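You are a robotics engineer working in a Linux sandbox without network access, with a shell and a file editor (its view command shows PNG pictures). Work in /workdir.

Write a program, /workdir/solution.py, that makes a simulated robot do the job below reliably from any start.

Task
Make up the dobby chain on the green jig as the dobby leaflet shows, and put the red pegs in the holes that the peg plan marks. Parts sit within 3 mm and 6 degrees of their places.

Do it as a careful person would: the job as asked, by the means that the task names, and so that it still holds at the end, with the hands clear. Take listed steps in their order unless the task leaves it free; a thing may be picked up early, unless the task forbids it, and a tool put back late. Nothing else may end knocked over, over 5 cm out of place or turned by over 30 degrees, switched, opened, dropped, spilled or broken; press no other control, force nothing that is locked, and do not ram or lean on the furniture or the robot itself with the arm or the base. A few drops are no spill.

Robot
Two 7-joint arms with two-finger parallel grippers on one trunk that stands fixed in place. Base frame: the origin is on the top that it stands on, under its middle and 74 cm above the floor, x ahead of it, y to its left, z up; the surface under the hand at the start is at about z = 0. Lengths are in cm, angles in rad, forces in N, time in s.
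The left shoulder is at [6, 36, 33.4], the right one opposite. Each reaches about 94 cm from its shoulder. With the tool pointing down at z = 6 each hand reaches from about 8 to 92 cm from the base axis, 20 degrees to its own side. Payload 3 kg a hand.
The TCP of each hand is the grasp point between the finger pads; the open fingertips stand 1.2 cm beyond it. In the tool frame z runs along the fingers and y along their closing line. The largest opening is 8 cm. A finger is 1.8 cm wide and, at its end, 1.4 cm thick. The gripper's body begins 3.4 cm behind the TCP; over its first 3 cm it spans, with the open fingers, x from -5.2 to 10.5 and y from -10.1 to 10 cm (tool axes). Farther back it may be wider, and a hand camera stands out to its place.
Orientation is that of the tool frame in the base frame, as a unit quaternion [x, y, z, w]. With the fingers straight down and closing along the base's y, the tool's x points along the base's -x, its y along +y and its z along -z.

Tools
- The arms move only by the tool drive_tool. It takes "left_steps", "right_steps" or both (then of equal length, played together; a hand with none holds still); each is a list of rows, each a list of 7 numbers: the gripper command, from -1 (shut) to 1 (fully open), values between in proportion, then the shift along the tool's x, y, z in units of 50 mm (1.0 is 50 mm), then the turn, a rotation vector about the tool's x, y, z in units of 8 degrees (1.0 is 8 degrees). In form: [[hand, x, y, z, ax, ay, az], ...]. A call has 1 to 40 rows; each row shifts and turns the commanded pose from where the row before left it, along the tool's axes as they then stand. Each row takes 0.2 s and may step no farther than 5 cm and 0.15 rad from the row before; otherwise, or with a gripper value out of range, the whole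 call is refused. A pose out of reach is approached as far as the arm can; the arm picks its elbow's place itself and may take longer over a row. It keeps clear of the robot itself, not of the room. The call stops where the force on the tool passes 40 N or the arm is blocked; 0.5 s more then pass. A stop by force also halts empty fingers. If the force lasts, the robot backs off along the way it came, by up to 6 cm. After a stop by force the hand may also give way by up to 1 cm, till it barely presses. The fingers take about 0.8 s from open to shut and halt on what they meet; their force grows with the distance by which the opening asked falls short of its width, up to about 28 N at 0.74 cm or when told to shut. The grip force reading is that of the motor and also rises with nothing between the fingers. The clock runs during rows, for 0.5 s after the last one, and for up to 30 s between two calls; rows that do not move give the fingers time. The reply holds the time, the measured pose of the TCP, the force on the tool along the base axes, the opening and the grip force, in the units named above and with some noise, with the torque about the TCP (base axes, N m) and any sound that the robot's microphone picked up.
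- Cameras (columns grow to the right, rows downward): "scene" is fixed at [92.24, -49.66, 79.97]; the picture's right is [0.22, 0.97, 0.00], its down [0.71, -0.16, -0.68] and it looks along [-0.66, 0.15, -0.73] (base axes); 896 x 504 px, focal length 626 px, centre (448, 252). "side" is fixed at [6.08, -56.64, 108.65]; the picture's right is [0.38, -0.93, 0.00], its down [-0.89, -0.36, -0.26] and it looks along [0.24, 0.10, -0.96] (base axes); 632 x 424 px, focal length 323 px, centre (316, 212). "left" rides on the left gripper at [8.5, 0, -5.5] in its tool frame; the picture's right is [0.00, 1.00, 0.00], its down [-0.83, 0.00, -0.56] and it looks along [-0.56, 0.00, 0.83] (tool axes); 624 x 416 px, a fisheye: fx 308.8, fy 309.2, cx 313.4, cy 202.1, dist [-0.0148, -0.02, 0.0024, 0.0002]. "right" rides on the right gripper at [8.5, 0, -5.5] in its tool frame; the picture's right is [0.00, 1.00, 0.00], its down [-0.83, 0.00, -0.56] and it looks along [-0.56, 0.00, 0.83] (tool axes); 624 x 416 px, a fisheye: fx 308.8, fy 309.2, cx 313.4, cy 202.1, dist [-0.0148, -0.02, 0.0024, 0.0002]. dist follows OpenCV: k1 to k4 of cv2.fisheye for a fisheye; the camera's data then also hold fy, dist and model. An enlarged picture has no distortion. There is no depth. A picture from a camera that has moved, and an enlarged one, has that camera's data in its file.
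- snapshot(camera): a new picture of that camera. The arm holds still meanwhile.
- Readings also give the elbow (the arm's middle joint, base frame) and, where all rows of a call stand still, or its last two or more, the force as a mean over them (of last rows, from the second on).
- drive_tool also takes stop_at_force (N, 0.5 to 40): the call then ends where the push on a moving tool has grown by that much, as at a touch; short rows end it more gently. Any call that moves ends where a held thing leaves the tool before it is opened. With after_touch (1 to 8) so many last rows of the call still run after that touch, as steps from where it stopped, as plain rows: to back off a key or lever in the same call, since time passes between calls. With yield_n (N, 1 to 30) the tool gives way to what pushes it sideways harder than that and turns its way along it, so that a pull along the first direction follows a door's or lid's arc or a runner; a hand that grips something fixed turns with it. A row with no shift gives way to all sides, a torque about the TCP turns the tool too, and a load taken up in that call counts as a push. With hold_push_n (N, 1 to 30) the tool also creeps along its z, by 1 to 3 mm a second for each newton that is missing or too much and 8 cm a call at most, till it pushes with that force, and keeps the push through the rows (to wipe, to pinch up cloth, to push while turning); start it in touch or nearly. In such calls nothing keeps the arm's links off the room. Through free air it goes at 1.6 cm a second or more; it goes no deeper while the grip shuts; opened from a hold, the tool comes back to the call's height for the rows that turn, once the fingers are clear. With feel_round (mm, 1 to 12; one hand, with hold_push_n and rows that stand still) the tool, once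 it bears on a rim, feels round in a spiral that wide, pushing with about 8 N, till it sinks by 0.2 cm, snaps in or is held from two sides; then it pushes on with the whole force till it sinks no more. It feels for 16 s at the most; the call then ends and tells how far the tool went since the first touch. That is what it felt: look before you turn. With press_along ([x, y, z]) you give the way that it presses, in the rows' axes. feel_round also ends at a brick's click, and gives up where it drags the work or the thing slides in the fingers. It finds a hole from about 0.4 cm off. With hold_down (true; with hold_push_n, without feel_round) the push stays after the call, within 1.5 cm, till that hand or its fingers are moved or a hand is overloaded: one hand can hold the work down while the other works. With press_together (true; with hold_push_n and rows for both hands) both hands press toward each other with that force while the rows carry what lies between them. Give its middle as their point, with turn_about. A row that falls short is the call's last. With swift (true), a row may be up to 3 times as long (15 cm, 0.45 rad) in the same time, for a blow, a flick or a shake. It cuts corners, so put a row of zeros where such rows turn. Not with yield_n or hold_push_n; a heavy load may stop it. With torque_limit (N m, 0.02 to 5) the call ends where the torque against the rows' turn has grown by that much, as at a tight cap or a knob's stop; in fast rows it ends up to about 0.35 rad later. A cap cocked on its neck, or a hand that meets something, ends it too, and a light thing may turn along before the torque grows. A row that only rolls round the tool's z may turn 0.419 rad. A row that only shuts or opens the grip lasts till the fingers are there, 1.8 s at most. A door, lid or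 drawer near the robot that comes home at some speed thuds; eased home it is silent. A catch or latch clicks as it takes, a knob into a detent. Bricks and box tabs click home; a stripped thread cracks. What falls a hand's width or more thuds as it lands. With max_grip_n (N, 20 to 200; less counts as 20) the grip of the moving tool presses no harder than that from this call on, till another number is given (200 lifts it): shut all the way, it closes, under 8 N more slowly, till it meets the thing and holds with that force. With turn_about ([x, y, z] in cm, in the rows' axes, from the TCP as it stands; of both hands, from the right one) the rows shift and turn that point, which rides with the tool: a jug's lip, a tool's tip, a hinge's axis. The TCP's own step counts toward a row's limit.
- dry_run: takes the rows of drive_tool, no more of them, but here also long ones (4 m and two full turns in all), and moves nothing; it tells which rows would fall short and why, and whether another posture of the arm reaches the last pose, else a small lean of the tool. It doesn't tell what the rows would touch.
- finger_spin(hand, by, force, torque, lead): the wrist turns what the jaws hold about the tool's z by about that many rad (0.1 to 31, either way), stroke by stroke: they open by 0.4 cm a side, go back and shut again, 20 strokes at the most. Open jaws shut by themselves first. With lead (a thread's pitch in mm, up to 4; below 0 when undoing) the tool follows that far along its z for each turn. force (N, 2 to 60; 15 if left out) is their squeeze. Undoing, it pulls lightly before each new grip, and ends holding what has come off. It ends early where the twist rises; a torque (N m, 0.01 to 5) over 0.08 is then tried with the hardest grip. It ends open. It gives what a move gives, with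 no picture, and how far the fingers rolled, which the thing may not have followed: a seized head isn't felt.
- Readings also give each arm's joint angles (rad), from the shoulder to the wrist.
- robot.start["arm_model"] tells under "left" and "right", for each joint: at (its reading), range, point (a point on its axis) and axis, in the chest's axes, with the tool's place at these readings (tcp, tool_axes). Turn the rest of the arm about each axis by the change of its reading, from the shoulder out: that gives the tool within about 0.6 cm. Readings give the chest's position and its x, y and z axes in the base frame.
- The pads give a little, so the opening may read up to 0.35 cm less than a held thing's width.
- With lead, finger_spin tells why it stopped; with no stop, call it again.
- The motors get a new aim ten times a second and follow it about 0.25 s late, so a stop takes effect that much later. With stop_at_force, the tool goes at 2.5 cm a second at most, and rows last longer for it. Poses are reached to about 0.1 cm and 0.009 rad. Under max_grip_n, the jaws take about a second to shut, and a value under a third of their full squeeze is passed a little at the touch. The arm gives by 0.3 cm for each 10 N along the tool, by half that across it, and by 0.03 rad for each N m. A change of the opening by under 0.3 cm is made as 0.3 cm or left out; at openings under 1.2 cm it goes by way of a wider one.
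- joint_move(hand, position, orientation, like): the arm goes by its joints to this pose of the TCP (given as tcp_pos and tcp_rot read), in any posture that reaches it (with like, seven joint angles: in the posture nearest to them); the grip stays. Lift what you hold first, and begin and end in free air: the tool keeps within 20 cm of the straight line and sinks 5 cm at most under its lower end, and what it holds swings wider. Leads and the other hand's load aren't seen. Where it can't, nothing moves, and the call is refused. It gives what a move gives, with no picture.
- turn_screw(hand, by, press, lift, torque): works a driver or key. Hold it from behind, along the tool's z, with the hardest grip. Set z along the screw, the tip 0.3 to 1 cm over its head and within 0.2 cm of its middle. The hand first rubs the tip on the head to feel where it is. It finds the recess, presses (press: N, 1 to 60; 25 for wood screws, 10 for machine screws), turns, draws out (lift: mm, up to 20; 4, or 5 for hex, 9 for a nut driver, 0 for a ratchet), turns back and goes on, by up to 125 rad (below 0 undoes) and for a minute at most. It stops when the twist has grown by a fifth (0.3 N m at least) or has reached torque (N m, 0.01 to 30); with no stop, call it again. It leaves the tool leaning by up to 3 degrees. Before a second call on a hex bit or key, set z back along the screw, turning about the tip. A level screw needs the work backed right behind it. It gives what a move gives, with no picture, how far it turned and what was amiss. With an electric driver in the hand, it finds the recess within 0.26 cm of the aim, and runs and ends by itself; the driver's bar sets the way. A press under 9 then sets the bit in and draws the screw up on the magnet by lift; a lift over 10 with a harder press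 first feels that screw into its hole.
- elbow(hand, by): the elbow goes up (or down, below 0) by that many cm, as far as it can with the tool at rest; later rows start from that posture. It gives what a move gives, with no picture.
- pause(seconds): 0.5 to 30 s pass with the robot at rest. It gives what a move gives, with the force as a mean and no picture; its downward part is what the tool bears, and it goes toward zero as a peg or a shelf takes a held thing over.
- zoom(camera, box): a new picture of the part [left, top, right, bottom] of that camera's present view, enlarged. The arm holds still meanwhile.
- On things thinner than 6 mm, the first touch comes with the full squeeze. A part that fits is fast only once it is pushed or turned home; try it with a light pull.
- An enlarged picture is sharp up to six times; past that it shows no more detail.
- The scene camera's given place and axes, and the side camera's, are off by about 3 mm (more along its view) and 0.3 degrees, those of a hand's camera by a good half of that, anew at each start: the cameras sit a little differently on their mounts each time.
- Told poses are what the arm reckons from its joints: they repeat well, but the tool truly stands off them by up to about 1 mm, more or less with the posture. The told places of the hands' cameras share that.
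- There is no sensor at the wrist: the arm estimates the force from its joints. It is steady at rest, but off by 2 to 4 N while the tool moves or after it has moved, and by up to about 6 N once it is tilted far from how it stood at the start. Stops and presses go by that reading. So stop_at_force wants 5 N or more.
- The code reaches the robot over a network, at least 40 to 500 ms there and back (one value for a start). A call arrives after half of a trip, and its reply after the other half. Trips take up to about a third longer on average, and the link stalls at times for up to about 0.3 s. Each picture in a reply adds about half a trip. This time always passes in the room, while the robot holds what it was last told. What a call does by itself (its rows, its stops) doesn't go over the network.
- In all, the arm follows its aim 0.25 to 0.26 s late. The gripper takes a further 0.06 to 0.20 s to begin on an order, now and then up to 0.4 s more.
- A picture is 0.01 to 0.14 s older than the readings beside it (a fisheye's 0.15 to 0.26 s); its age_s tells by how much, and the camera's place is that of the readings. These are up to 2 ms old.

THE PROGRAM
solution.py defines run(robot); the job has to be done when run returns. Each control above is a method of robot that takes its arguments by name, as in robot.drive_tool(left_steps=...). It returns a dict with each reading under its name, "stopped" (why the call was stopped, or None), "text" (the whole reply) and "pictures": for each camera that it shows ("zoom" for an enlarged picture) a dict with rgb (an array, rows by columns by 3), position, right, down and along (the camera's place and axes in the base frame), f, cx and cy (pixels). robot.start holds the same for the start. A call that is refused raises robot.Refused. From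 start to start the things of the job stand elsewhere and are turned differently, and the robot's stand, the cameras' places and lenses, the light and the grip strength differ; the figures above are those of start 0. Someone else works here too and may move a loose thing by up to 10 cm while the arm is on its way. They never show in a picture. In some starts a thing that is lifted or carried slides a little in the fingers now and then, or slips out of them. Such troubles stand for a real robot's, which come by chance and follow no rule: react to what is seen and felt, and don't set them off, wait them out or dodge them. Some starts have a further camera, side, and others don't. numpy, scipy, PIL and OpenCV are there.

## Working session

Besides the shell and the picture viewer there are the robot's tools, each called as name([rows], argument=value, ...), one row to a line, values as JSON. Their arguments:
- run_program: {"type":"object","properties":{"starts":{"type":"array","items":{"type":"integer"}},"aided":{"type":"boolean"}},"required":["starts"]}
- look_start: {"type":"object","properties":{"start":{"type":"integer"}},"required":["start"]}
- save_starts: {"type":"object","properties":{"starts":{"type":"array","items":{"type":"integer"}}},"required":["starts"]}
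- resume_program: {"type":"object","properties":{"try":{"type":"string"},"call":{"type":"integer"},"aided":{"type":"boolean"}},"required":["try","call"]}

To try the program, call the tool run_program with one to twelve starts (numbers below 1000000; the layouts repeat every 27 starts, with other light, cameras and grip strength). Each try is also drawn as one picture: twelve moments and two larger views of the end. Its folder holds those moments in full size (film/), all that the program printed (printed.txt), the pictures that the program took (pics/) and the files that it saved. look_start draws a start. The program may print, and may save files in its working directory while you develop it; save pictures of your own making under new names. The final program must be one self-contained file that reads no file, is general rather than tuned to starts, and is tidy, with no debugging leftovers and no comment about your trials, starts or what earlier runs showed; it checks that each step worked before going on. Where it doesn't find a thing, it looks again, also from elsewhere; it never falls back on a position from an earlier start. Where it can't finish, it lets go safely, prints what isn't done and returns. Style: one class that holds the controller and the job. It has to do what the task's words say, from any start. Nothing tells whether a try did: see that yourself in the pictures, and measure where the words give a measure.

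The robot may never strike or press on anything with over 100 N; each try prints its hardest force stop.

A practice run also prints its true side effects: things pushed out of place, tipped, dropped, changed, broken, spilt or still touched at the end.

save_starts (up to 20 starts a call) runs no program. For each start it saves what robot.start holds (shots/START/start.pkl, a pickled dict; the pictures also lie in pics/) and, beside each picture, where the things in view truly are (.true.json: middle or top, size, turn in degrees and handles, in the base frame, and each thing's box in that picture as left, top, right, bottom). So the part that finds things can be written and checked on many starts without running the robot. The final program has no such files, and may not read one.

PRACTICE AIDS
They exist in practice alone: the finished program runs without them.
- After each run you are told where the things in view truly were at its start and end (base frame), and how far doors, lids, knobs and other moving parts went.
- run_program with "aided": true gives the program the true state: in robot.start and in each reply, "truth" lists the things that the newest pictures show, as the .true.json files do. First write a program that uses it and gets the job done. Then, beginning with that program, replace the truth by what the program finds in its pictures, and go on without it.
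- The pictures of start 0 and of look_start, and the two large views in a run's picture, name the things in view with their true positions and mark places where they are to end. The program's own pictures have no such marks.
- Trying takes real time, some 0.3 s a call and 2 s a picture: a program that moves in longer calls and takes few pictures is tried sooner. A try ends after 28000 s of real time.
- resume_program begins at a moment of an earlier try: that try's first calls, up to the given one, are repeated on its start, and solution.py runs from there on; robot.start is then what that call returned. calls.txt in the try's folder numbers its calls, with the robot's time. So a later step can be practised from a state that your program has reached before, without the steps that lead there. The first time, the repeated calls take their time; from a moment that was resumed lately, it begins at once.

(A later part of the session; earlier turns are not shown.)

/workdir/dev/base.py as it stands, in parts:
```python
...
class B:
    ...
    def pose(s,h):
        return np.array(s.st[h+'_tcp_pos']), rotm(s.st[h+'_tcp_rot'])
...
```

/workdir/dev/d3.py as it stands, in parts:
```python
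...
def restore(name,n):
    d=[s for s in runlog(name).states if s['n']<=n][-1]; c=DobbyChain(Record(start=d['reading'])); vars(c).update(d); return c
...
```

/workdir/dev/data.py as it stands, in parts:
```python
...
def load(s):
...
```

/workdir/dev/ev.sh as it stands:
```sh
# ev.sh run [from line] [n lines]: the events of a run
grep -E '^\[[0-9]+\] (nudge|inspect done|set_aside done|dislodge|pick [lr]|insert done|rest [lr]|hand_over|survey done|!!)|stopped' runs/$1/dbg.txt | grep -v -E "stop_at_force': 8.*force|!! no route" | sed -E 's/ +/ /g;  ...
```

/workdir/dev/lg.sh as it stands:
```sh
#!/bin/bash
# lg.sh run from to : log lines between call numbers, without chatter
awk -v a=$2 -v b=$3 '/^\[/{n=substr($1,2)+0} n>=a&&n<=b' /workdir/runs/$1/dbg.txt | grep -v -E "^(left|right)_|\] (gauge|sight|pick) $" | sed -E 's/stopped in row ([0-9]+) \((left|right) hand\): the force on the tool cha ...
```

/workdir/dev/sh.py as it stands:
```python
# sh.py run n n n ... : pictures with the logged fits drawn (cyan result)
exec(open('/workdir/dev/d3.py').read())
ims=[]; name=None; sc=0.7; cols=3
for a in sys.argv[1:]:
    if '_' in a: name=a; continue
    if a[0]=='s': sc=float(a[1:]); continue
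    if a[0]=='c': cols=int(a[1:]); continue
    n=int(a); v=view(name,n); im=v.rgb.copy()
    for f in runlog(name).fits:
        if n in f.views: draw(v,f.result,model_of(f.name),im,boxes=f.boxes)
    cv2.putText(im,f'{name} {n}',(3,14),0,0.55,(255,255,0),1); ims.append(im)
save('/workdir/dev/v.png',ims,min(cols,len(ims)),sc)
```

```bash
cd /workdir && dev/lg.sh 028_start27 553 680 200 | grep -v -E "joint|drive" | head -60; cat src/50_finding.py
```

```text
[581] blind_spot_views 
[617] blind_spot_views done 5.5s 8
[617] inspect link [ 28.79 -43.22 3.58] z[0. 0. 1.] yaw-6.1
[626] inspect done 2.5s [ 28.86 -42.98 3.73] z[-0.04 -0.3 0.95] yaw-6.1 sure | err [ 0.06 0.82 -0.27] tyaw -96.0 ttilt 52
[626] inspect peg [ 18.41 -95.59 1.8 ] z[0. 0. 1.] yaw0.0
[633] inspect done 0.6s [ 18.41 -95.59 1.8 ] z[0. 0. 1.] yaw0.0 UNSURE GONE 
[633] inspect peg [ 18.53 -97.98 0.6 ] z[-0.07 1. 0. ] yaw94.2
[640] inspect done 0.8s [ 18.53 -97.98 0.6 ] z[-0.07 1. 0. ] yaw94.2 UNSURE GONE 
[640] survey done 46.4s 
 lag [ 40.05 -32.95 2.7 ] z[0. 0. 1.] yaw90.0 SEATED
 lag [ 31.25 -32.95 2.7 ] z[0. 0. 1.] yaw90.0 SEATED
 lag [ 26.85 -32.96 2.7 ] z[0. 0. 1.] yaw90.0 SEATED
 lag [ 35.65 -32.95 2.7 ] z[0. 0. 1.] yaw90.0 SEATED
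 link [ 37.85 -23.35 3.4 ] z[0. 0. 1.] yaw0.0 SEATED
 link [ 33.45 -23.35 3.4 ] z[0. 0. 1.] yaw0.0 SEATED
 link [ 29.05 -23.35 3.4 ] z[0. 0. 1.] yaw0.0 SEATED
 link [ 33.46 -42.55 3.4 ] z[0. 0. 1.] yaw0.0 SEATED
 link [ 37.86 -42.55 3.4 ] z[0. 0. 1.] yaw0.0 SEATED
 link [ 28.86 -42.98 3.73] z[-0.04 -0.3 0.95] yaw-6.1 
 peg [ 35.52 -74.3 1.8 ] z[0. 0. 1.] yaw0.0 
 peg [ 48.08 -75.96 1.8 ] z[0. 0. 1.] yaw0.0 
 peg [ 43.78 -45.3 1.8 ] z[0. 0. 1.] yaw0.0 
 peg [ 26.87 -81.91 1.8 ] z[0. 0. 1.] yaw0.0 
 peg [ 47.92 -41.89 1.8 ] z[0. 0. 1.] yaw0.0 
 peg [ 26.42 -48.33 1.8 ] z[0. 0. 1.] yaw0.0 
 peg [ 47.37 -36.83 1.8 ] z[0. 0. 1.] yaw0.0 
 peg [ 43.65 -35.99 1.8 ] z[0. 0. 1.] yaw0.0 
 peg [ 43.74 -28.53 1.8 ] z[0. 0. 1.] yaw0.0 
[640] next_pick link
[640] next_pick done 0.3s [ 28.86 -42.98 3.73] z[-0.04 -0.3 0.95] yaw-6.1 right w1.15 pitch30 gap1.00 tool [ 28.94 -43.55 5.51] z[-0.47 0.31 -0.83] yaw-176.3
[640] pick right w1.15 pitch30 gap1.00 tool [ 28.94 -43.55 5.51] z[-0.47 0.31 -0.83] yaw-176.3
[643] fit link q0.31 n97 moved [-0.09 -0.04 0. ] [-0. -0. -0.22] | err [-0.03 0.78 -0.27] tyaw -96.0 ttilt 52
[651] fit link q0.26 n29 moved [-0.06 -0.08 -0.09] [0.17 1.59 0.5 ] | err [-0.04 0.73 -0.47] tyaw -100.0 ttilt 74
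[651] fit link q0.27 n30 moved [ 0.03 -0.01 -0.22] [0. 0.04 0.01] | err [ 0.05 0.8 -0.6 ] tyaw -100.0 ttilt 74
[651] fit link q0.30 n31 moved [-0.26 0.12 -0.41] [-0.32 -3.01 -0.95] | err [ 0.57 0.68 -0.24] tyaw -100.0 ttilt 74
[651] fit link q0.29 n32 moved [ 0.1 0.35 -0.68] [-0.18 -1.75 -0.55] | err [ 0.54 1.06 -0.9 ] tyaw -100.0 ttilt 74
[651] fit link q0.31 n34 moved [ 0.42 -0.17 0.06] [-0.64 -6.11 -1.92] | err [-0.02 0.69 -0.33] tyaw -100.0 ttilt 74
[651] fit link q0.15 n40 moved [ 0.08 -0.09 -0.14] [0.1 0.95 0.3 ] | err [-0.9 0.77 -0.34] tyaw -100.0 ttilt 74
[651] fit link q0.26 n31 moved [ 0.1 0.15 -0.39] [-0.24 -2.28 -0.72] | err [ 0.67 0.82 -0.63] tyaw -100.0 ttilt 74
[651] fit link q0.25 n34 moved [ 0.16 0.11 -0.49] [-0.28 -2.7 -0.85] | err [0.13 0.55 0.37] tyaw -100.0 ttilt 74
[651] fit link q0.30 n39 moved [ 0. 0.22 -0.33] [-0.51 -4.87 -1.53] | err [-0.43 0.75 0.25] tyaw -100.0 ttilt 74
[651] gauge done 0.2s tool in part [0.09 0.09 1.97] z[-0.47 0.01 -0.88] yaw180.0
[651] insert [ 29.06 -42.55 3.4 ] right w1.15 pitch28 gap1.00 tool [ 29.15 -42.47 5.37] z[-0.47 0.01 -0.88] yaw180.0
[655] fit link q0.25 n37 moved [-0.22 -0.04 0.12] [-0.02 -3.11 -0.01] | err [-0.28 0.51 -0.32] tyaw 180.0 ttilt 90
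[655] fit link q0.27 n29 moved [ 0.16 -0. -0.14] [0.04 6.2 0.01] | err [ 0.09 0.55 -0.58] tyaw 180.0 ttilt 90
[655] fit link q0.32 n31 moved [-0.38 0.02 -0.22] [-0.03 -4.04 -0.01] | err [ 0.45 0.57 -0.1 ] tyaw 180.0 ttilt 90
[655] fit link q0.32 n34 moved [ 0.08 0.01 -0.86] [0.03 3.76 0.01] | err [ 0.47 0.56 -1.14] tyaw 180.0 ttilt 90
[655] fit link q0.28 n33 moved [ 0.35 -0.04 0.26] [-0.03 -4.66 -0.01] | err [-0.19 0.51 -0.18] tyaw 180.0 ttilt 90
[655] fit link q0.19 n39 moved [ 0.2 -0.04 -0.32] [-0.01 -1.67 -0. ] | err [-0.89 0.52 -0.53] tyaw 180.0 ttilt 90
[655] fit link q0.40 n33 moved [ 0.11 0.19 -0.15] [-0.02 -2.75 -0.01] | err [ 0.57 0.75 -1.29] tyaw 180.0 ttilt 90
[655] fit link q0.26 n37 moved [-0.29 -0.07 0.22] [-0. -0.07 -0. ] | err [-0.35 0.49 1.08] tyaw 180.0 ttilt 90
[655] fit link q0.34 n32 moved [ 0.04 0. -0.09] [-0.01 -0.82 -0. ] | err [0.14 0.57 0.02] tyaw 180.0 ttilt 90
[655] gauge done 0.2s tool in part [ 0.4 -0.12 2.84] z[-0.74 0.01 -0.68] yaw-179.9
[655] fit top q0.65 n112 moved [0.06 0.04 0.12] [ 0. 0. -0.04] 
[655] fit top q0.51 n47 moved [0.07 0.01 0.08] [ 0. 0. -0.21] 
[655] sight done 0.2s target-place [0.05 0.03 0.1 ] held-target [0.57 0.18 5.41]
[655] insert done 0.3s False
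[655] insert [ 29.06 -42.55 3.4 ] right w1.15 pitch47 gap1.00 tool [ 29.46 -42.67 6.24] z[-0.74 0.01 -0.68] yaw-179.8
[658] fit link q0.32 n33 moved [-0.04 0.01 -0.12] [0. 0.46 0. ] | err [ 0.03 0.79 -1.41] tyaw -1.0 ttilt 90
[658] gauge done 0.0s tool in part [ 0.42 -0.13 2.97] z[-0.73 0.01 -0.68] yaw-179.9
# ---------------------------------------------------------------- finding things in pictures

def outline(view, pose, model, boxes):
    """Points along a model's visible contours, their outward normals and their pieces."""
    points, normals, owners, first = [], [], [], None
    for number, part in enumerate(model):
        corners = carry(pose, part.corners)
        if part.normal is not None and unit(view.origin - corners[0]) @ pose[:3, :3] @ part.normal < 0.2:
            continue
        cone = ConvexHull(np.vstack([view.origin, corners]), qhull_options="QJ")
        rim = (cone.simplices == 0).any(1)
        if not rim.any():
            continue
        start, end = corners[np.sort(cone.simplices[rim])[:, 1:].T - 1]
        lengths = np.linalg.norm(np.cross(end - start, unit(start - view.origin)), axis=1) + 1e-9
        reached = np.cumsum(lengths)
        along = np.arange(part.spacing / 2, reached[-1], part.spacing)
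        edge = np.searchsorted(reached, along)
        spots = end[edge] + (start - end)[edge] * ((reached[edge] - along) / lengths[edge])[:, None]
        outward = cone.equations[rim, :3]
        free = np.ones(len(spots), bool)
        if first is None:
            first = outward
        elif part.normal is None:
            free = ((spots - view.origin) @ first.T).max(1) > 0.06
        points.append(spots[free])
        normals.append(outward[edge][free])
        owners.append(np.full(free.sum(), number))
    if not points:
        return np.zeros((0, 3)), np.zeros((0, 3)), np.zeros(0, int)
    points, normals, owners = (np.concatenate(values) for values in (points, normals, owners))
    seen = visible(view, points, boxes)
    return points[seen], normals[seen], owners[seen]


def edges_near(view, points, normals, colours, reach):
    """The offsets and strengths of the best few edges along each normal, and their tolerance."""
    pixel = np.linalg.norm(points - view.origin, axis=1) / view.focal[0]
    span = np.maximum(reach / 12, 1.2 * pixel)
    step = np.maximum(reach / 24, span / 3)
    steps = np.arange(-24, 25)
    offsets = steps * step[:, None]
    centre = project(view, points)
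    rate = (project(view, points + 0.01 * normals) - centre) / 0.01

    def profile(image, gap, rows=slice(None)):
        places = (offsets + gap * span[:, None])[rows]
        return sample(image, centre[rows, None] + places[..., None] * rate[rows, None])

    inner, outer = profile(view.smooth, -1), profile(view.smooth, 1)
    change = np.linalg.norm(inner - outer, axis=-1) / (inner.mean((1, 2))[:, None] + 40)
    change = ndimage.gaussian_filter1d(change, 1.0, axis=1)
    agreement = np.zeros_like(change)
    for colour in set(colours):
        rows = colours == colour
        agreement[rows] = profile(view.maps[colour], -2, rows) - profile(view.maps[colour], 2, rows)
    strength = change / (change + 0.2) * (0.2 + 0.8 * ramp(agreement, 0, 0.4))
    before, here, after = change[:, :-2], change[:, 1:-1], change[:, 2:]
    peaks = (here >= before) & (here > after) & (np.abs(offsets[:, 1:-1]) < reach + span[:, None])
    places = offsets[:, 1:-1] + step[:, None] * (before - after) / (2 * (before + after) - 4 * here - 1e-9)
    strength = np.where(peaks, strength[:, 1:-1], 0)
    best = np.argsort(-strength, axis=1)[:, :4]
    return (np.take_along_axis(np.where(peaks, places, 0), best, 1), np.take_along_axis(strength, best, 1),
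            np.maximum(span, reach / 6))


def fit(views, pose, model, freedom, reaches, boxes=(), axes=np.eye(3)):
    """Shift and turn a model, about its origin, till its contours lie on edges in the pictures.

    freedom gives the doubt in each of three shifts (cm) and three turns (degrees) along the
    columns of axes; edges are sought within each of the reaches in turn. Returns the pose, the
    mean match of the contour points from 0 to 1 and their number.
    """
    scale = np.array(freedom) * np.r_[1, 1, 1, np.full(3, np.pi / 180)]
    basis = (np.kron(np.eye(2), axes) * scale)[:, scale > 0]
    random = np.random.default_rng(0)
    total = np.zeros(basis.shape[1])
    names = np.array([part.colour for part in model])
    quality = count = 0
    for reach in reaches:
        found = []
        for view in views:
            points, normals, owners = outline(view, pose, model, boxes)
            if len(points):
                rates = np.c_[normals, np.cross(points - pose[:3, 3], normals)] @ basis
                found.append((rates, *edges_near(view, points, normals, names[owners], reach)))
        if not found:
            return Record(pose=pose, quality=0.0, count=0)
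        rates, places, strengths, tolerance = (np.concatenate(values) for values in zip(*found))
        count, rows = len(rates), np.arange(len(rates))
        trials = random.normal(size=(40, len(total))) * np.minimum(1, 0.4 * reach / (rates.std(0) + 1e-9))
        trials[0] = 0
        for width in (3, 2, 1.4, 1, 1, 1):
            misses = places - (trials @ rates.T)[..., None]
            closeness = 1 / (1 + (misses / (width * tolerance[:, None])) ** 2)
            chosen = (strengths * closeness).argmax(2)
            near = np.take_along_axis(closeness, chosen[..., None], 2)[..., 0]
            match = strengths[rows, chosen] * near
            weights = match * near / (width * tolerance) ** 2
            normal = (weights[:, None] * rates.T) @ rates + 0.5 * np.eye(len(total))
            pull = (weights * places[rows, chosen]) @ rates - 0.5 * total
            trials = np.linalg.solve(normal, pull[..., None])[..., 0]
        best = np.argmax(match.sum(1) - 0.5 * ((trials + total) ** 2).sum(1))
        total, quality = total + trials[best], match[best].mean()
        way = basis @ trials[best]
        pose = shift(*way[:3]) @ pose
        pose[:3, :3] = Rotation.from_rotvec(way[3:]).as_matrix() @ pose[:3, :3]
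    return Record(pose=pose, quality=quality, count=count)


def ground_height(points, supports):
    """The height of the highest support under each point."""
    height = np.zeros(points.shape[:-1])
    for b in supports:
        local = (points - b.pose[:3, 3]) @ b.pose[:3, :3]
        over = np.all(np.abs(local[..., :2]) < b.half[:2], -1)
        height[over] = np.maximum(height[over], b.pose[2, 3] + b.half[2])
    return height


def chart(views, xs, ys, cell, boxes=(), supports=()):
    """A grid over the table, with the weight that each view has in each cell."""
    x, y = np.meshgrid(np.arange(*xs, cell), np.arange(*ys, cell), indexing="ij")
    points = np.stack([x, y, 0 * x], -1)
    points[..., 2] = ground_height(points, supports)
    stride = max(1, int(0.6 / cell))
    coarse = points[::stride, ::stride] + (0, 0, 1.2)
    weights = []
    for view in views:
        steep = ramp(-unit(coarse - view.origin)[..., 2], 0.45, 1.0)
        weight = cv2.erode((steep * visible(view, coarse, boxes)).astype(np.float32), np.ones((3, 3)))
        weights.append(np.kron(weight, np.ones((stride, stride), np.float32))[:len(x), :x.shape[1]])
    return Record(points=points, cell=cell, views=views, weights=weights)


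def sweep(grid, colour, height):
    """How much each cell, at this height over its ground, has the colour in the views that see it."""
    total = np.zeros(grid.points.shape[:2], np.float32)
    for view, weight in zip(grid.views, grid.weights):
        if weight.any():
            part = ndimage.find_objects((weight > 0).astype(int))[0]
            pixels = project(view, grid.points[part] + (0, 0, height))
            total[part] += weight[part] * sample(view.maps[colour], pixels)
    return total / np.maximum(sum(grid.weights), 0.1)


def patches(grid, image, size, rim, yaws, least, most, open_back=False):
    """Poses of the best rectangles of this size that are filled in the image and have an empty rim."""
    half = int((np.hypot(*size) / 2 + 1.5 * rim) / grid.cell)
    x, y = np.mgrid[-half:half + 1, -half:half + 1] * grid.cell
    scores = []
    for yaw in np.radians(yaws):
        along, across = x * np.cos(yaw) + y * np.sin(yaw), y * np.cos(yaw) - x * np.sin(yaw)
        outside = np.maximum(np.abs(along) - size[0] / 2, np.abs(across) - size[1] / 2)
        inside = ramp(outside, grid.cell / 2, -grid.cell / 2)
        around = (outside > rim / 3) & (outside < rim * 4 / 3) & ~(open_back & (along > size[0] / 2))
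        scores.append(cv2.filter2D(image, -1, inside / inside.sum() - around / around.sum(),
                                   borderType=cv2.BORDER_CONSTANT))
    best, yaw = np.max(scores, 0), np.array(yaws)[np.argmax(scores, 0)]
    poses = []
    while len(poses) < most and best.max() > least:
        cell = np.unravel_index(best.argmax(), best.shape)
        poses.append(shift(*grid.points[cell]) @ turn("z", yaw[cell]))
        local = (grid.points - poses[-1][:3, 3]) @ poses[-1][:3, :3]
        best[np.all(np.abs(local[..., :2]) < np.array(size) * 0.6 + 0.5, -1)] = 0
    return poses


def colour_share(views, kind, pose, boxes):
    """How much the middle of a part in this pose shows the part's colour."""
    corners = MODELS[kind][0].corners
    points = carry(pose, (corners + corners.mean(0)) / 2)
    shares = [sample(view.maps[COLOURS[kind]], project(view, points)[None])[0, visible(view, points, boxes)]
              for view in views]
    return np.concatenate(shares + [[0.0]]).mean()


def pin_evidence(views, pose, boxes):
    """Along a link's pins, the number of points that stand out as a streak less those that don't."""
    points = carry(pose, lattice((-1.5, 1.5), (0,), np.linspace(-0.9, -0.05, 6)))
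    body = moved(pose, [block((-1.9, 1.9), (-0.6, 0.6), (0.2, 1.1))])
    evidence = 0.0
    for view in views:
        seen = points[visible(view, points, [*boxes, *body])]
        if len(seen):
            across = unit(np.cross(seen - view.origin, pose[:3, 2] + 0.05 * pose[:3, 0]))
            spots = seen[:, None] + across[:, None] * np.array([-0.36, 0.36, -0.11, 0, 0.11])[:, None]
            colours = np.log(sample(view.smooth, project(view, spots)) + 20)
            colours -= 0.6 * colours.mean(-1, keepdims=True)
            streak = ((colours[:, 2:] - colours[:, :1]) * (colours[:, 2:] - colours[:, 1:2])).sum(-1).max(1)
            evidence += (2 * ramp(np.sqrt(np.maximum(streak, 0)), 0.1, 0.4) - 1).sum()
    return evidence


def match(views, kind, pose, freedom, reaches, boxes, axes=np.eye(3)):
    """Fit a part; its quality counts the colour, and a link's pins, as well as the contours."""
    if kind == "peg":
        freedom = np.array(freedom) * np.r_[1, 1, 1, np.abs(pose[:3, 2] @ axes) < 0.9]
    found = fit(views, pose, MODELS[kind], freedom, reaches, boxes, axes)
    found.quality *= ramp(colour_share(views, kind, found.pose, boxes), 0, 0.7) * ramp(found.count, 0, 20)
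    if kind == "link":
        lead = pin_evidence(views, found.pose, boxes) - pin_evidence(views, found.pose @ LINK_FLIP, boxes)
        found.quality *= np.interp(lead, (-5, -1.5, 20), (0.3, 1, 1.2))
    return found


def held_part(view, tool, load):
    """The pose of a part in the fingers, or None where the picture doesn't make it out.

    The pose that is believed stands unless it fits badly and one in which the part has slid fits well.
    """
    def best_of(poses):
        return max((match([view], kind, pose, (0.4, 0.1, 0.4, play, 8, play), (0.8, 0.4, 0.2), (), axes)
                    for pose in poses), key=lambda found: found.quality)

    kind, play, axes, believed = load.kind, 4 * (load.width > 3), tool[:3, :3], tool @ inverse(load.pose)
    firm = match([view], kind, believed, (0.2, 0.08, 0.1, play, 3, play), (0.4, 0.25, 0.2), (), axes)
    if firm.quality < (0.55 if kind == "lag" else 0.33):
        swung = best_of(tool @ shift(z=0.7) @ turn("y", pitch) @ shift(z=-0.7) @ inverse(load.pose)
                        for pitch in (0, -45, -20, 20, 45)).pose
        slid = best_of([swung, *(pose @ alike for pose in (believed, swung) for alike in LOOK_ALIKES[kind])])
        if slid.quality > max(0.43, firm.quality + 0.13):
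            return slid.pose
    return firm.pose if firm.quality > 0.22 else None


def facing(views, pose, boxes):
    """The views that look down on a spot."""
    point = pose[None, :3, 3] + (0, 0, 0.8)
    return [view for view in views if unit(view.origin - point)[0, 2] > 0.5 and visible(view, point, boxes)[0]]


def resting_poses(grid, kind, most, blank=()):
    """Poses in which parts of this kind may rest where the grid shows their colour."""
    poses = []
    for height, size, rests in RESTS[kind]:
        image = sweep(grid, COLOURS[kind], height) * (box_distance(grid.points, blank) > 0)
        yaws = range(0, 180, 180 if size[0] == size[1] else 3 if kind == "lag" else 15)
        for spot in patches(grid, image, size, 0.6, yaws, 0.2, most):
            poses += [spot @ rest for rest in rests if lowest(kind, spot @ rest) > -0.1]
    return poses


def distinct(kind, matches, most, least):
    """The best matches that don't overlap; a part counts as upright unless another way fits better."""
    kept = []
    for found in sorted(matches, key=lambda m: -m.quality * (1.4 if kind == "lag" and m.pose[2, 2] > 0.9 else 1)):
        middle = carry(found.pose, MODELS[kind][0].corners).mean(0, keepdims=True)
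        taken = [b for other in kept for b in moved(other.pose, BODIES[kind])]
        if found.quality > least and len(kept) < most and box_distance(middle, taken)[0] > 0.5:
            kept.append(found)
    return kept


def find_jig(views):
    grid = chart(views, (0, 60), (-80, 50), 0.5)
    spots = patches(grid, sweep(grid, "green", 1.8), (20.5, 24.4), 3, range(-12, 13, 6), 0.4, 1)
    return spots[0] @ shift(0.85) if spots else None


def find_cards(views, jig):
    """The leaflet and the peg plan, by the lower edges of their faces."""
    x, y = jig[:2, 3]
    grid = chart(views, (x + 10, x + 42), (y - 54, y + 46), 0.4, FIXTURES[1:])
    pale, cards = sweep(grid, "pale", 0.3), {}
    for name, (_, wide) in CARD_SIZES.items():
        for spot in patches(grid, pale, (3, wide), 2, range(-36, 37, 3), 0.2, 1, open_back=True):
            found = fit(views, spot @ shift(-1.5), MODELS[name], (1.5, 1.5, 0, 0, 0, 5), (2.5, 1.0, 0.4), FIXTURES[1:])
            if found.quality > 0.35:
                cards[name] = found.pose
                pale[np.abs(carry(inverse(found.pose), grid.points)[..., 1]) < wide / 2 + 1] = 0
    return cards


def find_racks(views, jig):
    x, y = jig[:2, 3]
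    grid = chart(views, (x - 28, x + 28), (y - 54, y + 20), 0.4, FIXTURES[1:])
    spots = patches(grid, sweep(grid, "brown", 2.3), (21, 7.9), 1.2, range(0, 180, 5), 0.3, 2)
    return [fit(views, spot, MODELS["rack"], (1, 1, 0, 0, 0, 4), (1.0, 0.4), FIXTURES[1:]).pose for spot in spots]


def read_marks(view, plan):
    """Which holes the plan marks, by row and column, or None unless every mark is plain to see."""
    points = carry(plan, PLAN_MARKS[:, None] + ring(0.7, 0) @ CARD_FACE[:3, :3].T)
    red = sample(view.maps["red"], project(view, points)).mean(1)
    if visible(view, points).all() and np.all(np.abs(red - 0.5) > 0.25) and red.max() > 0.5:
        return red.reshape(4, 6) > 0.5
    return None


def settled(kind, pose, supports):
    """A measured pose made exact where it is all but one of the ways to rest on flat ground."""
    ground = ground_height(pose[None, :3, 3], supports)[0]
    for rest in [rest for _, _, rests in RESTS[kind] for rest in rests]:
        spun = pose @ (np.array([turn("z", yaw) for yaw in range(360)]) if kind == "peg" else np.eye(4)[None])
        near = spun[np.argmax(spun[:, 2, :3] @ rest[2, :3])]
        way = near[:3, :3] @ rest[:3, :3].T
        upright = way[2, 2] > np.cos(np.radians(1.5 if kind == "lag" else 6))
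        if upright and abs(pose[2, 3] - ground - rest[2, 3]) < 0.35 and ground + lowest(kind, rest) > -0.1:
            exact = turn("z", np.degrees(np.arctan2(way[1, 0], way[0, 0]))) @ rest
            exact[:3, 3] = *pose[:2, 3], ground + rest[2, 3]
            return exact
    return shift(z=max(0.0, -lowest(kind, pose))) @ pose


# Spots round the jig over which the table is surveyed.
SURVEY_SPOTS = ((0, 0), (12, -16), (12, -41), (-14, -42), (-16, -17), (-16, 8), (-12, 32), (10, 34), (12, 9))
```

```bash
cd /workdir && dev/lg.sh 028_start27 658 672 200 | grep -v -E "fit link" | head -40; python3 dev/sh.py 028_start27 543 552 620 623 626 651 s0.6 c3; cat dev/d3.py
```

```text
[658] gauge done 0.0s tool in part [ 0.42 -0.13 2.97] z[-0.73 0.01 -0.68] yaw-179.9
[658] fit top q0.79 n87 moved [0.11 0.04 0.12] [ 0. 0. -0.09] 
[658] fit top q0.33 n13 moved [-0.09 -0. -0. ] [ 0. 0. -0.11] 
[658] sight done 0.1s target-place [0.09 0.04 0.12] held-target [-0.12 0.01 6.17]
[659] drive right 1 [ 29.49 -42.63 10.33] w 0.78 F [-1.1 1.2 3. ] t 1024.7 
[660] drive right 4 {'stop_at_force': 10} [ 29.56 -42.7 8.28] w 0.78 F [-0.1 0.5 3.2] t 1026.1 
[662] gauge done 0.2s tool in part [ 0.45 -0.12 2.99] z[-0.73 0.01 -0.68] yaw-179.9
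[662] fit top q0.78 n88 moved [0.09 0.03 0.11] [ 0. 0. -0.08] 
[662] fit top q0.42 n20 moved [0.08 0.01 0.06] [ 0. 0. -0.07] 
[662] sight done 0.2s target-place [0.07 0.03 0.11] held-target [ 0.03 -0.06 1.8 ]
[663] drive right 2 {'stop_at_force': 8} [ 29.6 -42.62 8.06] w 0.78 F [0.8 0.6 3.8] t 1028.7 
[664] drive right 10 {'stop_at_force': 8} [ 29.61 -42.62 6.16] w 0.78 F [0. 0.8 2.2] t 1031.3 
[665] drive right 1 [ 29.6 -42.62 6.14] w 1.3 F [0.2 0.9 2.5] t 1032.3 
[666] drive right 3 [ 29.64 -42.61 10. ] w 1.3 F [-1.1 1.1 1.6] t 1033.5 
[667] drive right 2 [ 29.43 -42.68 12.56] w 1.3 F [-1. -0.1 1.3] t 1034.5 
[668] drive right 1 [ 29.44 -42.67 12.54] w 7.99 F [-0.8 0. 1.3] t 1035.9 
[670] insert done 0.4s True
[670] next_pick peg
[670] next_pick done 1.7s [ 43.78 -45.3 1.8 ] z[0. 0. 1.] yaw0.0 right w1.2 pitch15 gap0.76 tool [ 43.86 -45.32 3.49] z[-0.25 0.07 -0.97] yaw165.0
[670] pick right w1.2 pitch15 gap0.76 tool [ 43.86 -45.32 3.49] z[-0.25 0.07 -0.97] yaw165.0
[671] joint right 0 [ 43.89 -45.36 12.26] w 7.99 F [-2.4 -1.6 1.9] t 1040.5 
exec(open('/workdir/dev/data.py').read())
exec(''.join(open(f).read() for f in sorted(glob.glob('/workdir/src/[6-8]*.py'))))
_C={}
def runlog(name):
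    if name not in _C:
        f=open(f'/workdir/runs/{name}/views.pkl','rb'); L=Record(views={},fits=[],states=[])
        while True:
            try: k,d=pickle.load(f)
            except Exception: break
            if k=='view': L.views[d['n']]=d
            elif k=='fit': L.fits.append(Record(**d))
            else: L.states.append(d)
        _C[name]=L
    return _C[name]
def view(name,n):
    v=Record(**runlog(name).views[n]); v.rgb=np.ascontiguousarray(cv2.imdecode(v.jpg,1)[...,::-1])
    v.smooth=cv2.GaussianBlur(v.rgb.astype(np.float32),(0,0),0.7); v.maps=colour_maps(v.rgb,v.cast)
    v.blocks=hand_blocks(v.tool,v.width)
    return v
def restore(name,n):
    d=[s for s in runlog(name).states if s['n']<=n][-1]; c=DobbyChain(Record(start=d['reading'])); vars(c).update(d); return c
def draw(v,pose,model,im=None,col=(0,255,255),sc=1,boxes=()):
    if im is None: im=cv2.resize(v.rgb,None,fx=sc,fy=sc,interpolation=cv2.INTER_CUBIC)
    P,N,O=outline(v,pose,model,boxes)
    for a,b in (project(v,P)+.5)*sc-.5: cv2.circle(im,(int(round(a*8)),int(round(b*8))),8,col,-1,cv2.LINE_AA,3)
    return im
def model_of(n): return LAG_TOP if n=='top' else PADS if n=='pads' else MODELS[n]
def crop(im,c,r):
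    im=cv2.copyMakeBorder(im,r,r,r,r,cv2.BORDER_CONSTANT); x,y=np.clip(np.round(c).astype(int),0,np.array(im.shape[1::-1])-2*r); return im[y:y+2*r,x:x+2*r]
```

View /workdir/dev/v.png

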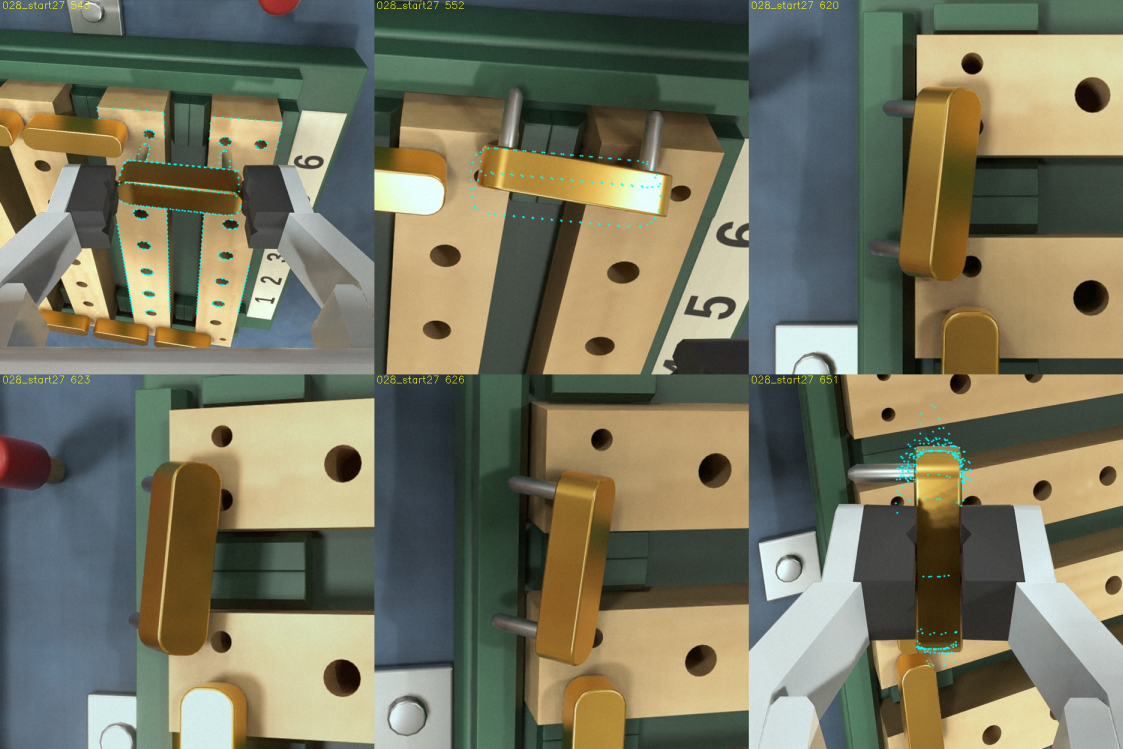

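```bash
cd /workdir && for r in 028_start30 028_start35 028_start39; do echo == $r; dev/ev.sh $r 1 400 170 | grep -v -E "insert done True|inspect done.* sure|feel_round|survey done" | grep -n -E -B1 -A2 '!!|nudge|dislodge' | head -42; done
```

```text
== 028_start30
1:[139] !! refused joint_move it found no way there; nothing moved [1.04 0.68 0.22 1.65 0.39 0.78 0.86] [1.02 0.84 0.22 1.38 0.35 1.03 0.94]
2:[140] !! refused joint_move it found no way there; nothing moved [1.03 0.76 0.22 1.52 0.37 0.9 0.9] [1.02 0.84 0.22 1.38 0.35 1.03 0.94]
3:[142] !! refused joint_move it found no way there; nothing moved [1.04 0.68 0.22 1.65 0.39 0.78 0.86] [1.02 0.76 0.23 1.52 0.37 0.9 0.9]
4-[168] pick left w2.6 pitch30 gap1.00 tool [26.53 48.23 2.49] z[-0.5 0. -0.87] yaw180.0
5-[195] pick left w2.6 pitch30 gap0.86 tool [31.35 36.28 2.49] z[-0.5 -0.01 -0.87] yaw-179.2
--
13-[406] drive left 4 [13.06 -13.42 11.47] w 0.0 F [1.9 0.6 -0.6] t 565.0 stopped in row 4 (left hand): the held thing left the tool; the commanded pose is now the measured 
14:[408] !! gauge a link slipped out of the left hand
15:[408] !! pick a link slipped out of the left hand
16-[481] pick left w1.15 pitch15 gap1.00 tool [30.8 -31.66 2.87] z[0.03 -0.26 -0.97] yaw97.4
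17:[510] dislodge link [48.86 4.69 0.76] z[-0.99 -0. -0.15] yaw-90.0
18-[510] set_aside done False
19:[510] dislodge done False
20-[564] pick left w4.0 pitch180 gap0.72 tool [10.01 -14.16 1.35] z[0. 0. -1.] yaw15.3
21-[576] hand_over 
--
31-[841] hand_over 
32:[874] dislodge peg [34.31 -15.63 0.6] z[-0.98 -0.21 0.] yaw-168.0
33-[874] set_aside done False
34:[874] dislodge done False
35:[924] dislodge peg [34.31 -15.63 0.6] z[-0.98 -0.21 0.] yaw-168.0
36-[924] set_aside done False
37:[924] dislodge done False
38:[965] dislodge peg [34.31 -15.63 0.6] z[-0.98 -0.21 0.] yaw-168.0
39-[965] set_aside done False
40:[965] dislodge done False
41:[1006] dislodge peg [34.31 -15.63 0.6] z[-0.98 -0.21 0.] yaw-168.0
42-[1006] set_aside done False
43:[1006] dislodge done False
44:[1049] dislodge peg [34.31 -15.63 0.6] z[-0.98 -0.21 0.] yaw-168.0
45-[1049] set_aside done False
46:[1049] dislodge done False
47:[1087] dislodge peg [34.31 -15.63 0.6] z[-0.98 -0.21 0.] yaw-168.0
48-[1087] set_aside done False
49:[1087] dislodge done False
50:[1134] dislodge peg [34.31 -15.63 0.6] z[-0.98 -0.21 0.] yaw-168.0
51-[1134] set_aside done False
52:[1134] dislodge done False
53:[1176] dislodge peg [34.31 -15.63 0.6] z[-0.98 -0.21 0.] yaw-168.0
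54-[1176] set_aside done False
55:[1176] dislodge done False
== 028_start35
7-[320] pick right w1.15 pitch15 gap0.55 tool [16.67 6.56 2.87] z[0.06 -0.25 -0.97] yaw-77.6
8:[358] !! insert a link would not go into its place
9-[360] rest right
10-[364] drive right 16 {'stop_at_force': 6} [25.5 27.95 2.83] w 1.09 F [0.9 0.4 0.3] t 565.4 stopped in row 16 (right hand): the force on the tool changed by as much as was
--
13-[476] drive right 3 [40.12 -36.53 6.62] w 0.0 F [0. -0.1 -0.4] t 759.7 stopped in row 3 (right hand): the held thing left the tool; the commanded pose is now the measured
14:[479] !! gauge a link slipped out of the right hand
15:[479] !! pick a link slipped out of the right hand
16-[547] pick left w1.15 pitch0 gap1.00 tool [13.03 -10.31 2.68] z[0. 0. -1.] yaw-65.5
17-[576] pick left w1.15 pitch0 gap1.00 tool [33.62 -37.35 2.68] z[0. 0. -1.] yaw-171.7
--
30-[932] hand_over 
31:[964] dislodge peg [14.95 -28.46 1.8] z[0. 0. 1.] yaw0.0
32-[964] set_aside done False
33:[964] nudge left draw [3.76 -1.37 0.] cost -0.6 tool [11.86 -22.57 1.74] z[-0.6 -0.35 -0.72] yaw-150.0
34:[987] nudge done [16. -30.81 0.6] z[0.41 -0.91 0.] yaw-65.6
35-[987] set_aside done False
36:[987] dislodge done False
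37:[1026] dislodge peg [16. -30.81 0.6] z[0.41 -0.91 0.] yaw-65.6
38-[1026] set_aside done False
39:[1026] dislodge done False
40:[1064] dislodge peg [16. -30.81 0.6] z[0.41 -0.91 0.] yaw-65.6
41-[1064] set_aside done False
42:[1064] dislodge done False
43:[1106] dislodge peg [16. -30.81 0.6] z[0.41 -0.91 0.] yaw-65.6
44-[1106] set_aside done False
45:[1106] dislodge done False
46:[1148] dislodge peg [16. -30.81 0.6] z[0.41 -0.91 0.] yaw-65.6
47-[1148] set_aside done False
48:[1148] dislodge done False
49:[1194] dislodge peg [16. -30.81 0.6] z[0.41 -0.91 0.] yaw-65.6
50-[1194] set_aside done False
51:[1194] dislodge done False
52:[1237] dislodge peg [16. -30.81 0.6] z[0.41 -0.91 0.] yaw-65.6
53-[1237] set_aside done False
54:[1237] dislodge done False
55:[1275] dislodge peg [16. -30.81 0.6] z[0.41 -0.91 0.] yaw-65.6
56-[1275] set_aside done False
57:[1275] dislodge done False
== 028_start39
1:[189] dislodge peg [32.98 16.14 2.1] z[0. 0. 1.] yaw0.0
2-[189] pick right w1.2 pitch0 gap1.00 tool [32.98 16.14 3.6] z[0. 0. -1.] yaw-90.0
3-[204] rest right
--
5-[221] set_aside done True
6:[221] dislodge done True
7-[221] pick right w2.6 pitch0 gap1.00 tool [32.19 20.84 2.2] z[0. 0. -1.] yaw177.0
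8-[249] pick right w2.6 pitch0 gap1.00 tool [33.94 32.15 2.2] z[0. 0. -1.] yaw-175.3
--
12-[364] pick right w1.15 pitch0 gap1.00 tool [32.51 -42.06 2.68] z[0. 0. -1.] yaw73.4
13:[378] !! refused joint_move it found no way there; nothing moved [0.63 0.09 0.09 2.65 -0.04 0.39 0.77] [-0.37 0.11 0.89 2.38 1.7 -0.38 -0.43]
14:[379] !! refused joint_move it found no way there; nothing moved [0.13 0.1 0.49 2.52 0.83 0.01 0.17] [-0.37 0.11 0.89 2.38 1.7 -0.38 -0.43]
15-[396] pick left w1.15 pitch0 gap0.85 tool [8.28 -11.12 2.68] z[0. 0. -1.] yaw72.7
16-[428] pick left w1.15 pitch44 gap0.92 tool [18.07 -29.11 3.21] z[-0.69 -0.13 -0.71] yaw-179.7
17-[456] pick left w4.0 pitch44 gap1.00 tool [10.85 -23.25 3.41] z[-0.36 -0.62 -0.7] yaw-138.7
18:[464] !! pick the left hand closed on 0.0 cm instead of a link
19:[523] dislodge link [4.95 -23.03 1.1] z[0. 0. 1.] yaw16.8
20-[523] set_aside done False
21:[523] nudge left draw [-3.76 1.37 0.] cost -4.2 tool [3.58 -21.95 1.72] z[-0.15 -0.41 -0.9] yaw70.0
22:[543] nudge done [4.09 -21.39 0.59] z[-0.26 0.97 0.] yaw-164.9
23-[543] pick left w4.0 pitch75 gap0.86 tool [3.89 -20.66 1.55] z[0.07 -0.25 -0.97] yaw105.1
24-[555] rest left
--
26-[574] set_aside done True
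27:[574] dislodge done True
28-[574] pick left w0.85 pitch90 gap0.86 tool [41.33 22.13 1.6] z[-0.34 -0.02 -0.94] yaw-177.4
29-[585] hand_over 
30:[615] dislodge link [8.98 -26.61 1.1] z[0. 0. -1.] yaw126.5
31-[615] set_aside done False
32:[615] dislodge done False
33:[670] dislodge link [8.94 -26.66 1.11] z[0. 0. -1.] yaw126.5
34-[670] set_aside done False
35:[670] dislodge done False
36:[723] dislodge link [8.94 -26.63 1.1] z[0. 0. -1.] yaw126.5
37-[723] set_aside done False
38:[723] dislodge done False
39:[780] dislodge link [8.9 -26.57 1.1] z[0. 0. -1.] yaw126.5
40-[780] set_aside done False
41:[780] dislodge done False
42:[837] dislodge link [8.94 -26.62 1.1] z[0. 0. -1.] yaw126.5
43-[837] set_aside done False
44:[837] dislodge done False
```

View /workdir/runs/028_start30/film.png

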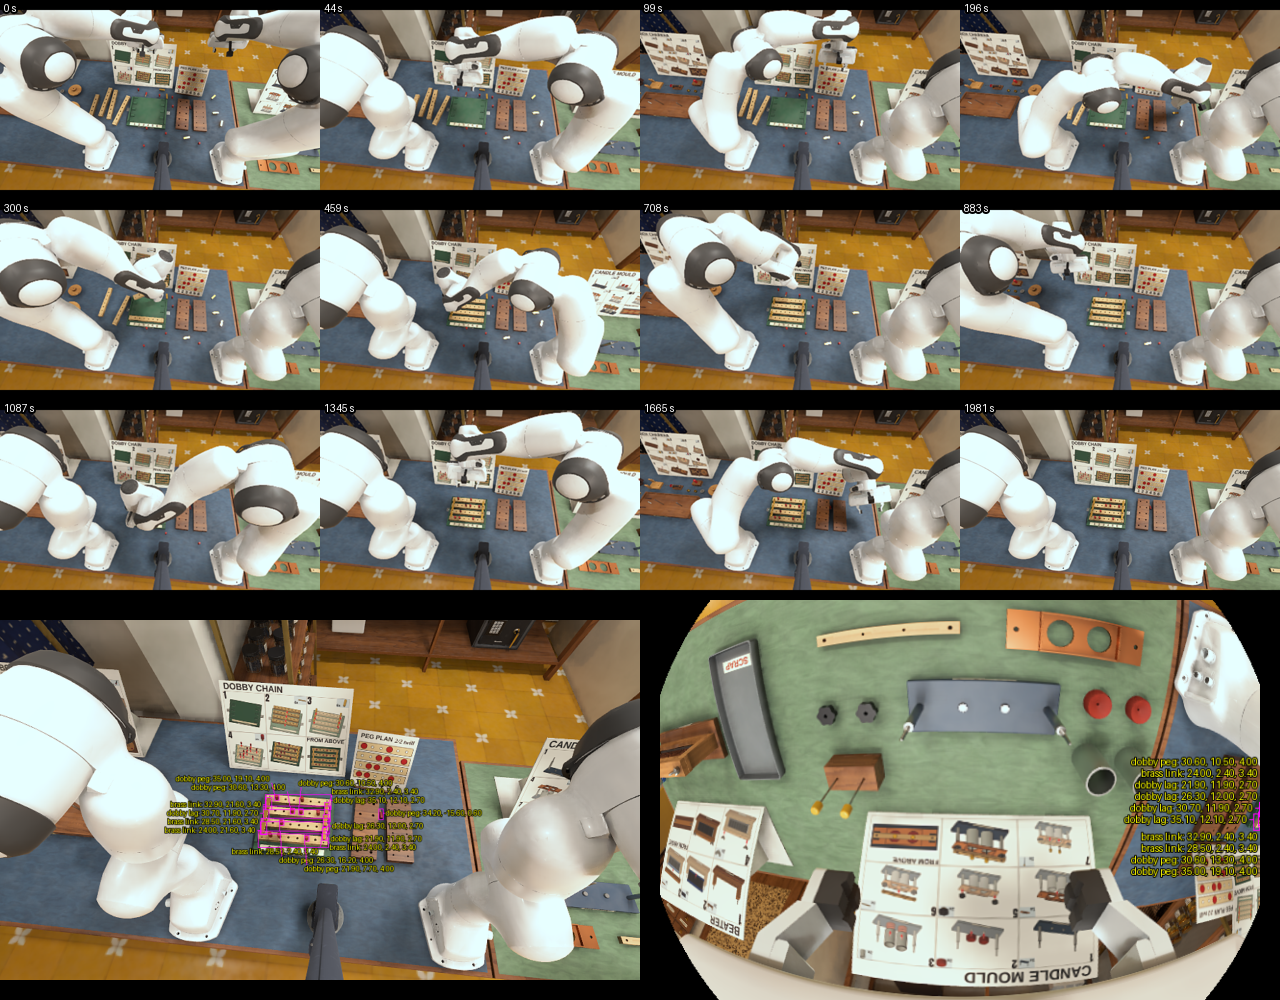

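```bash
cd /workdir && grep -n "inspect peg" runs/028_start30/dbg.txt | head -5; cat > dev/q1.py <<'E'
exec(open('/workdir/dev/d3.py').read())
c=restore('028_start30',874)
for b in c.low[-2:]: print(b.pose[:3,3].round(2), np.degrees(np.arctan2(b.pose[1,0],b.pose[0,0])).round(1), b.half)
print(c.jig[:3,3])
for p in c.parts:
    if not p.place: print(p.kind,p.pose.round(2))
E
python3 dev/q1.py; ls shots/3 shots/3/pics; python3 - <<'E'
import json,glob
for s in (3,0,8,12):
    f=glob.glob(f'/workdir/shots/{s}/pics/*scene*.true.json')[0]
    d=json.load(open(f)); d=d if isinstance(d,list) else d.get('things',d)
    print(s,[(t['name'],t.get('centre') or t.get('middle')) for t in d if t['name'] in('dobby peg',)])
E
```

```text
94:[149] inspect peg [ 34.24 -15.73   0.6 ] z[-0.97 -0.23  0.  ] yaw-166.7
99:[158] inspect peg [40.96 14.96  0.6 ] z[ 1.  -0.1  0. ] yaw-5.5
[ 28.56 -21.56   0.68] -0.0 [10.6   4.05  1.68]
[ 28.48 -10.81   0.68] 177.6 [10.6   4.05  1.68]
[28.44 12.05  0.  ]
peg [[ -0.     0.21  -0.98  34.31]
 [ -0.    -0.98  -0.21 -15.63]
 [ -1.     0.     0.     0.6 ]
 [  0.     0.     0.     1.  ]]
shots/3:
pics
start.pkl

shots/3/pics:
000_left.json
000_left.png
000_left.true.json
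000_right.json
000_right.png
000_right.true.json
000_scene.json
000_scene.png
000_scene.true.json
000_side.json
000_side.png
000_side.true.json
3 [('dobby peg', [34.2, -15.6, 0.6]), ('dobby peg', [43.2, 20.7, 1.8]), ('dobby peg', [32.6, -3.9, 1.8]), ('dobby peg', [10.3, -20.4, 1.8]), ('dobby peg', [40.9, 15.1, 0.6]), ('dobby peg', [16.3, 11.1, 1.8])]
0 [('dobby peg', [26.5, -48.4, 1.8]), ('dobby peg', [18.4, -32.4, 0.6]), ('dobby peg', [43.8, -45.4, 1.8]), ('dobby peg', [48.0, -42.0, 1.8]), ('dobby peg', [48.1, -76.0, 1.8]), ('dobby peg', [26.9, -82.0, 1.8])]
8 [('dobby peg', [18.8, 14.8, 0.6]), ('dobby peg', [17.0, -18.4, 1.8]), ('dobby peg', [45.0, -1.1, 0.6]), ('dobby peg', [46.1, 7.2, 1.8]), ('dobby peg', [50.0, 1.7, 1.8]), ('dobby peg', [14.9, -28.5, 1.8])]
12 [('dobby peg', [48.6, -23.6, 1.8]), ('dobby peg', [36.8, -10.9, 0.6]), ('dobby peg', [18.2, -12.8, 1.8]), ('dobby peg', [26.8, -12.5, 0.6]), ('dobby peg', [44.3, -5.0, 1.8]), ('dobby peg', [45.0, -1.4, 1.8])]
```

```bash
cd /workdir && dev/lg.sh 028_start39 456 465 200 | head -24; echo; grep -E '!! (pick|insert|hand_over)' runs/028_start{29,31,32,35,36,49}/dbg.txt | cut -c1-130
```

```text
[456] fit link q0.50 n96 moved [ 0.07 0.03 -0.27] [ 0. 0. -0.03] | err [ 0.05 -0.02 -0.21] tyaw -90.0 ttilt 0
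[456] insert done 0.3s True
[456] next_pick link
[456] next_pick done 0.2s [ 10.46 -23.85 1.1 ] z[0. 0. 1.] yaw131.3 left w4.0 pitch44 gap1.00 tool [ 10.85 -23.25 3.41] z[-0.36 -0.62 -0.7 ] yaw-138.7
[456] pick left w4.0 pitch44 gap1.00 tool [ 10.85 -23.25 3.41] z[-0.36 -0.62 -0.7 ] yaw-138.7
[457] joint left 0 [ 13.93 -19.77 11.81] w 7.99 F [0.1 0.8 1.3] t 841.4 
[459] fit link q0.53 n96 moved [-0.02 0.02 0. ] [0. 0. 0.07] | err [-0.06 0.07 0. ] tyaw -139.0 ttilt 0
[460] drive left 1 [ 13.96 -19.77 11.82] w 5.31 F [0.1 0.9 1.3] t 845.0 
[461] drive left 3 [ 10.79 -23.28 7.26] w 5.31 F [ 1.5 -0.1 2. ] t 846.5 
[462] drive left 10 {'stop_at_force': 8} [ 10.84 -23.25 3.42] w 5.31 F [ 0.9 -0.7 3.2] t 849.5 
[463] drive left 1 [ 10.84 -23.24 3.41] w 0.0 F [ 0.8 -0.7 3.1] t 851.0 
[464] drive left 1 [ 10.84 -23.24 3.41] w 4.63 F [ 0.8 -0.7 3.1] t 852.8 
[464] !! pick the left hand closed on 0.0 cm instead of a link
[465] drive left 3 [ 10.82 -23.18 7.17] w 4.63 F [ 0. -0.1 2.7] t 854.3 

runs/028_start29/dbg.txt:[182] !! insert the left arm was stopped on its way
runs/028_start29/dbg.txt:[348] !! pick the right hand was stopped on its way
runs/028_start29/dbg.txt:[548] !! pick a link slipped out of the left hand
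runs/028_start29/dbg.txt:[738] !! pick a peg slipped out of the left hand
runs/028_start29/dbg.txt:[1007] !! pick a peg slipped out of the right hand
runs/028_start29/dbg.txt:[1153] !! insert a peg does not sit in its place
runs/028_start29/dbg.txt:[1400] !! pick a lag slipped out of the right hand
runs/028_start31/dbg.txt:[317] !! insert a lag is not to be seen in its slot
runs/028_start32/dbg.txt:[133] !! pick the left hand was stopped on its way
runs/028_start32/dbg.txt:[291] !! pick the left hand closed on 0.0 cm instead of a link
runs/028_start35/dbg.txt:[358] !! insert a link would not go into its place
runs/028_start35/dbg.txt:[479] !! pick a link slipped out of the right hand
runs/028_start36/dbg.txt:[251] !! pick a link slipped out of the right hand
runs/028_start36/dbg.txt:[527] !! pick a link is no longer where it was seen
runs/028_start36/dbg.txt:[615] !! pick a link slipped out of the left hand
runs/028_start49/dbg.txt:[453] !! pick a peg is no longer where it was seen
```

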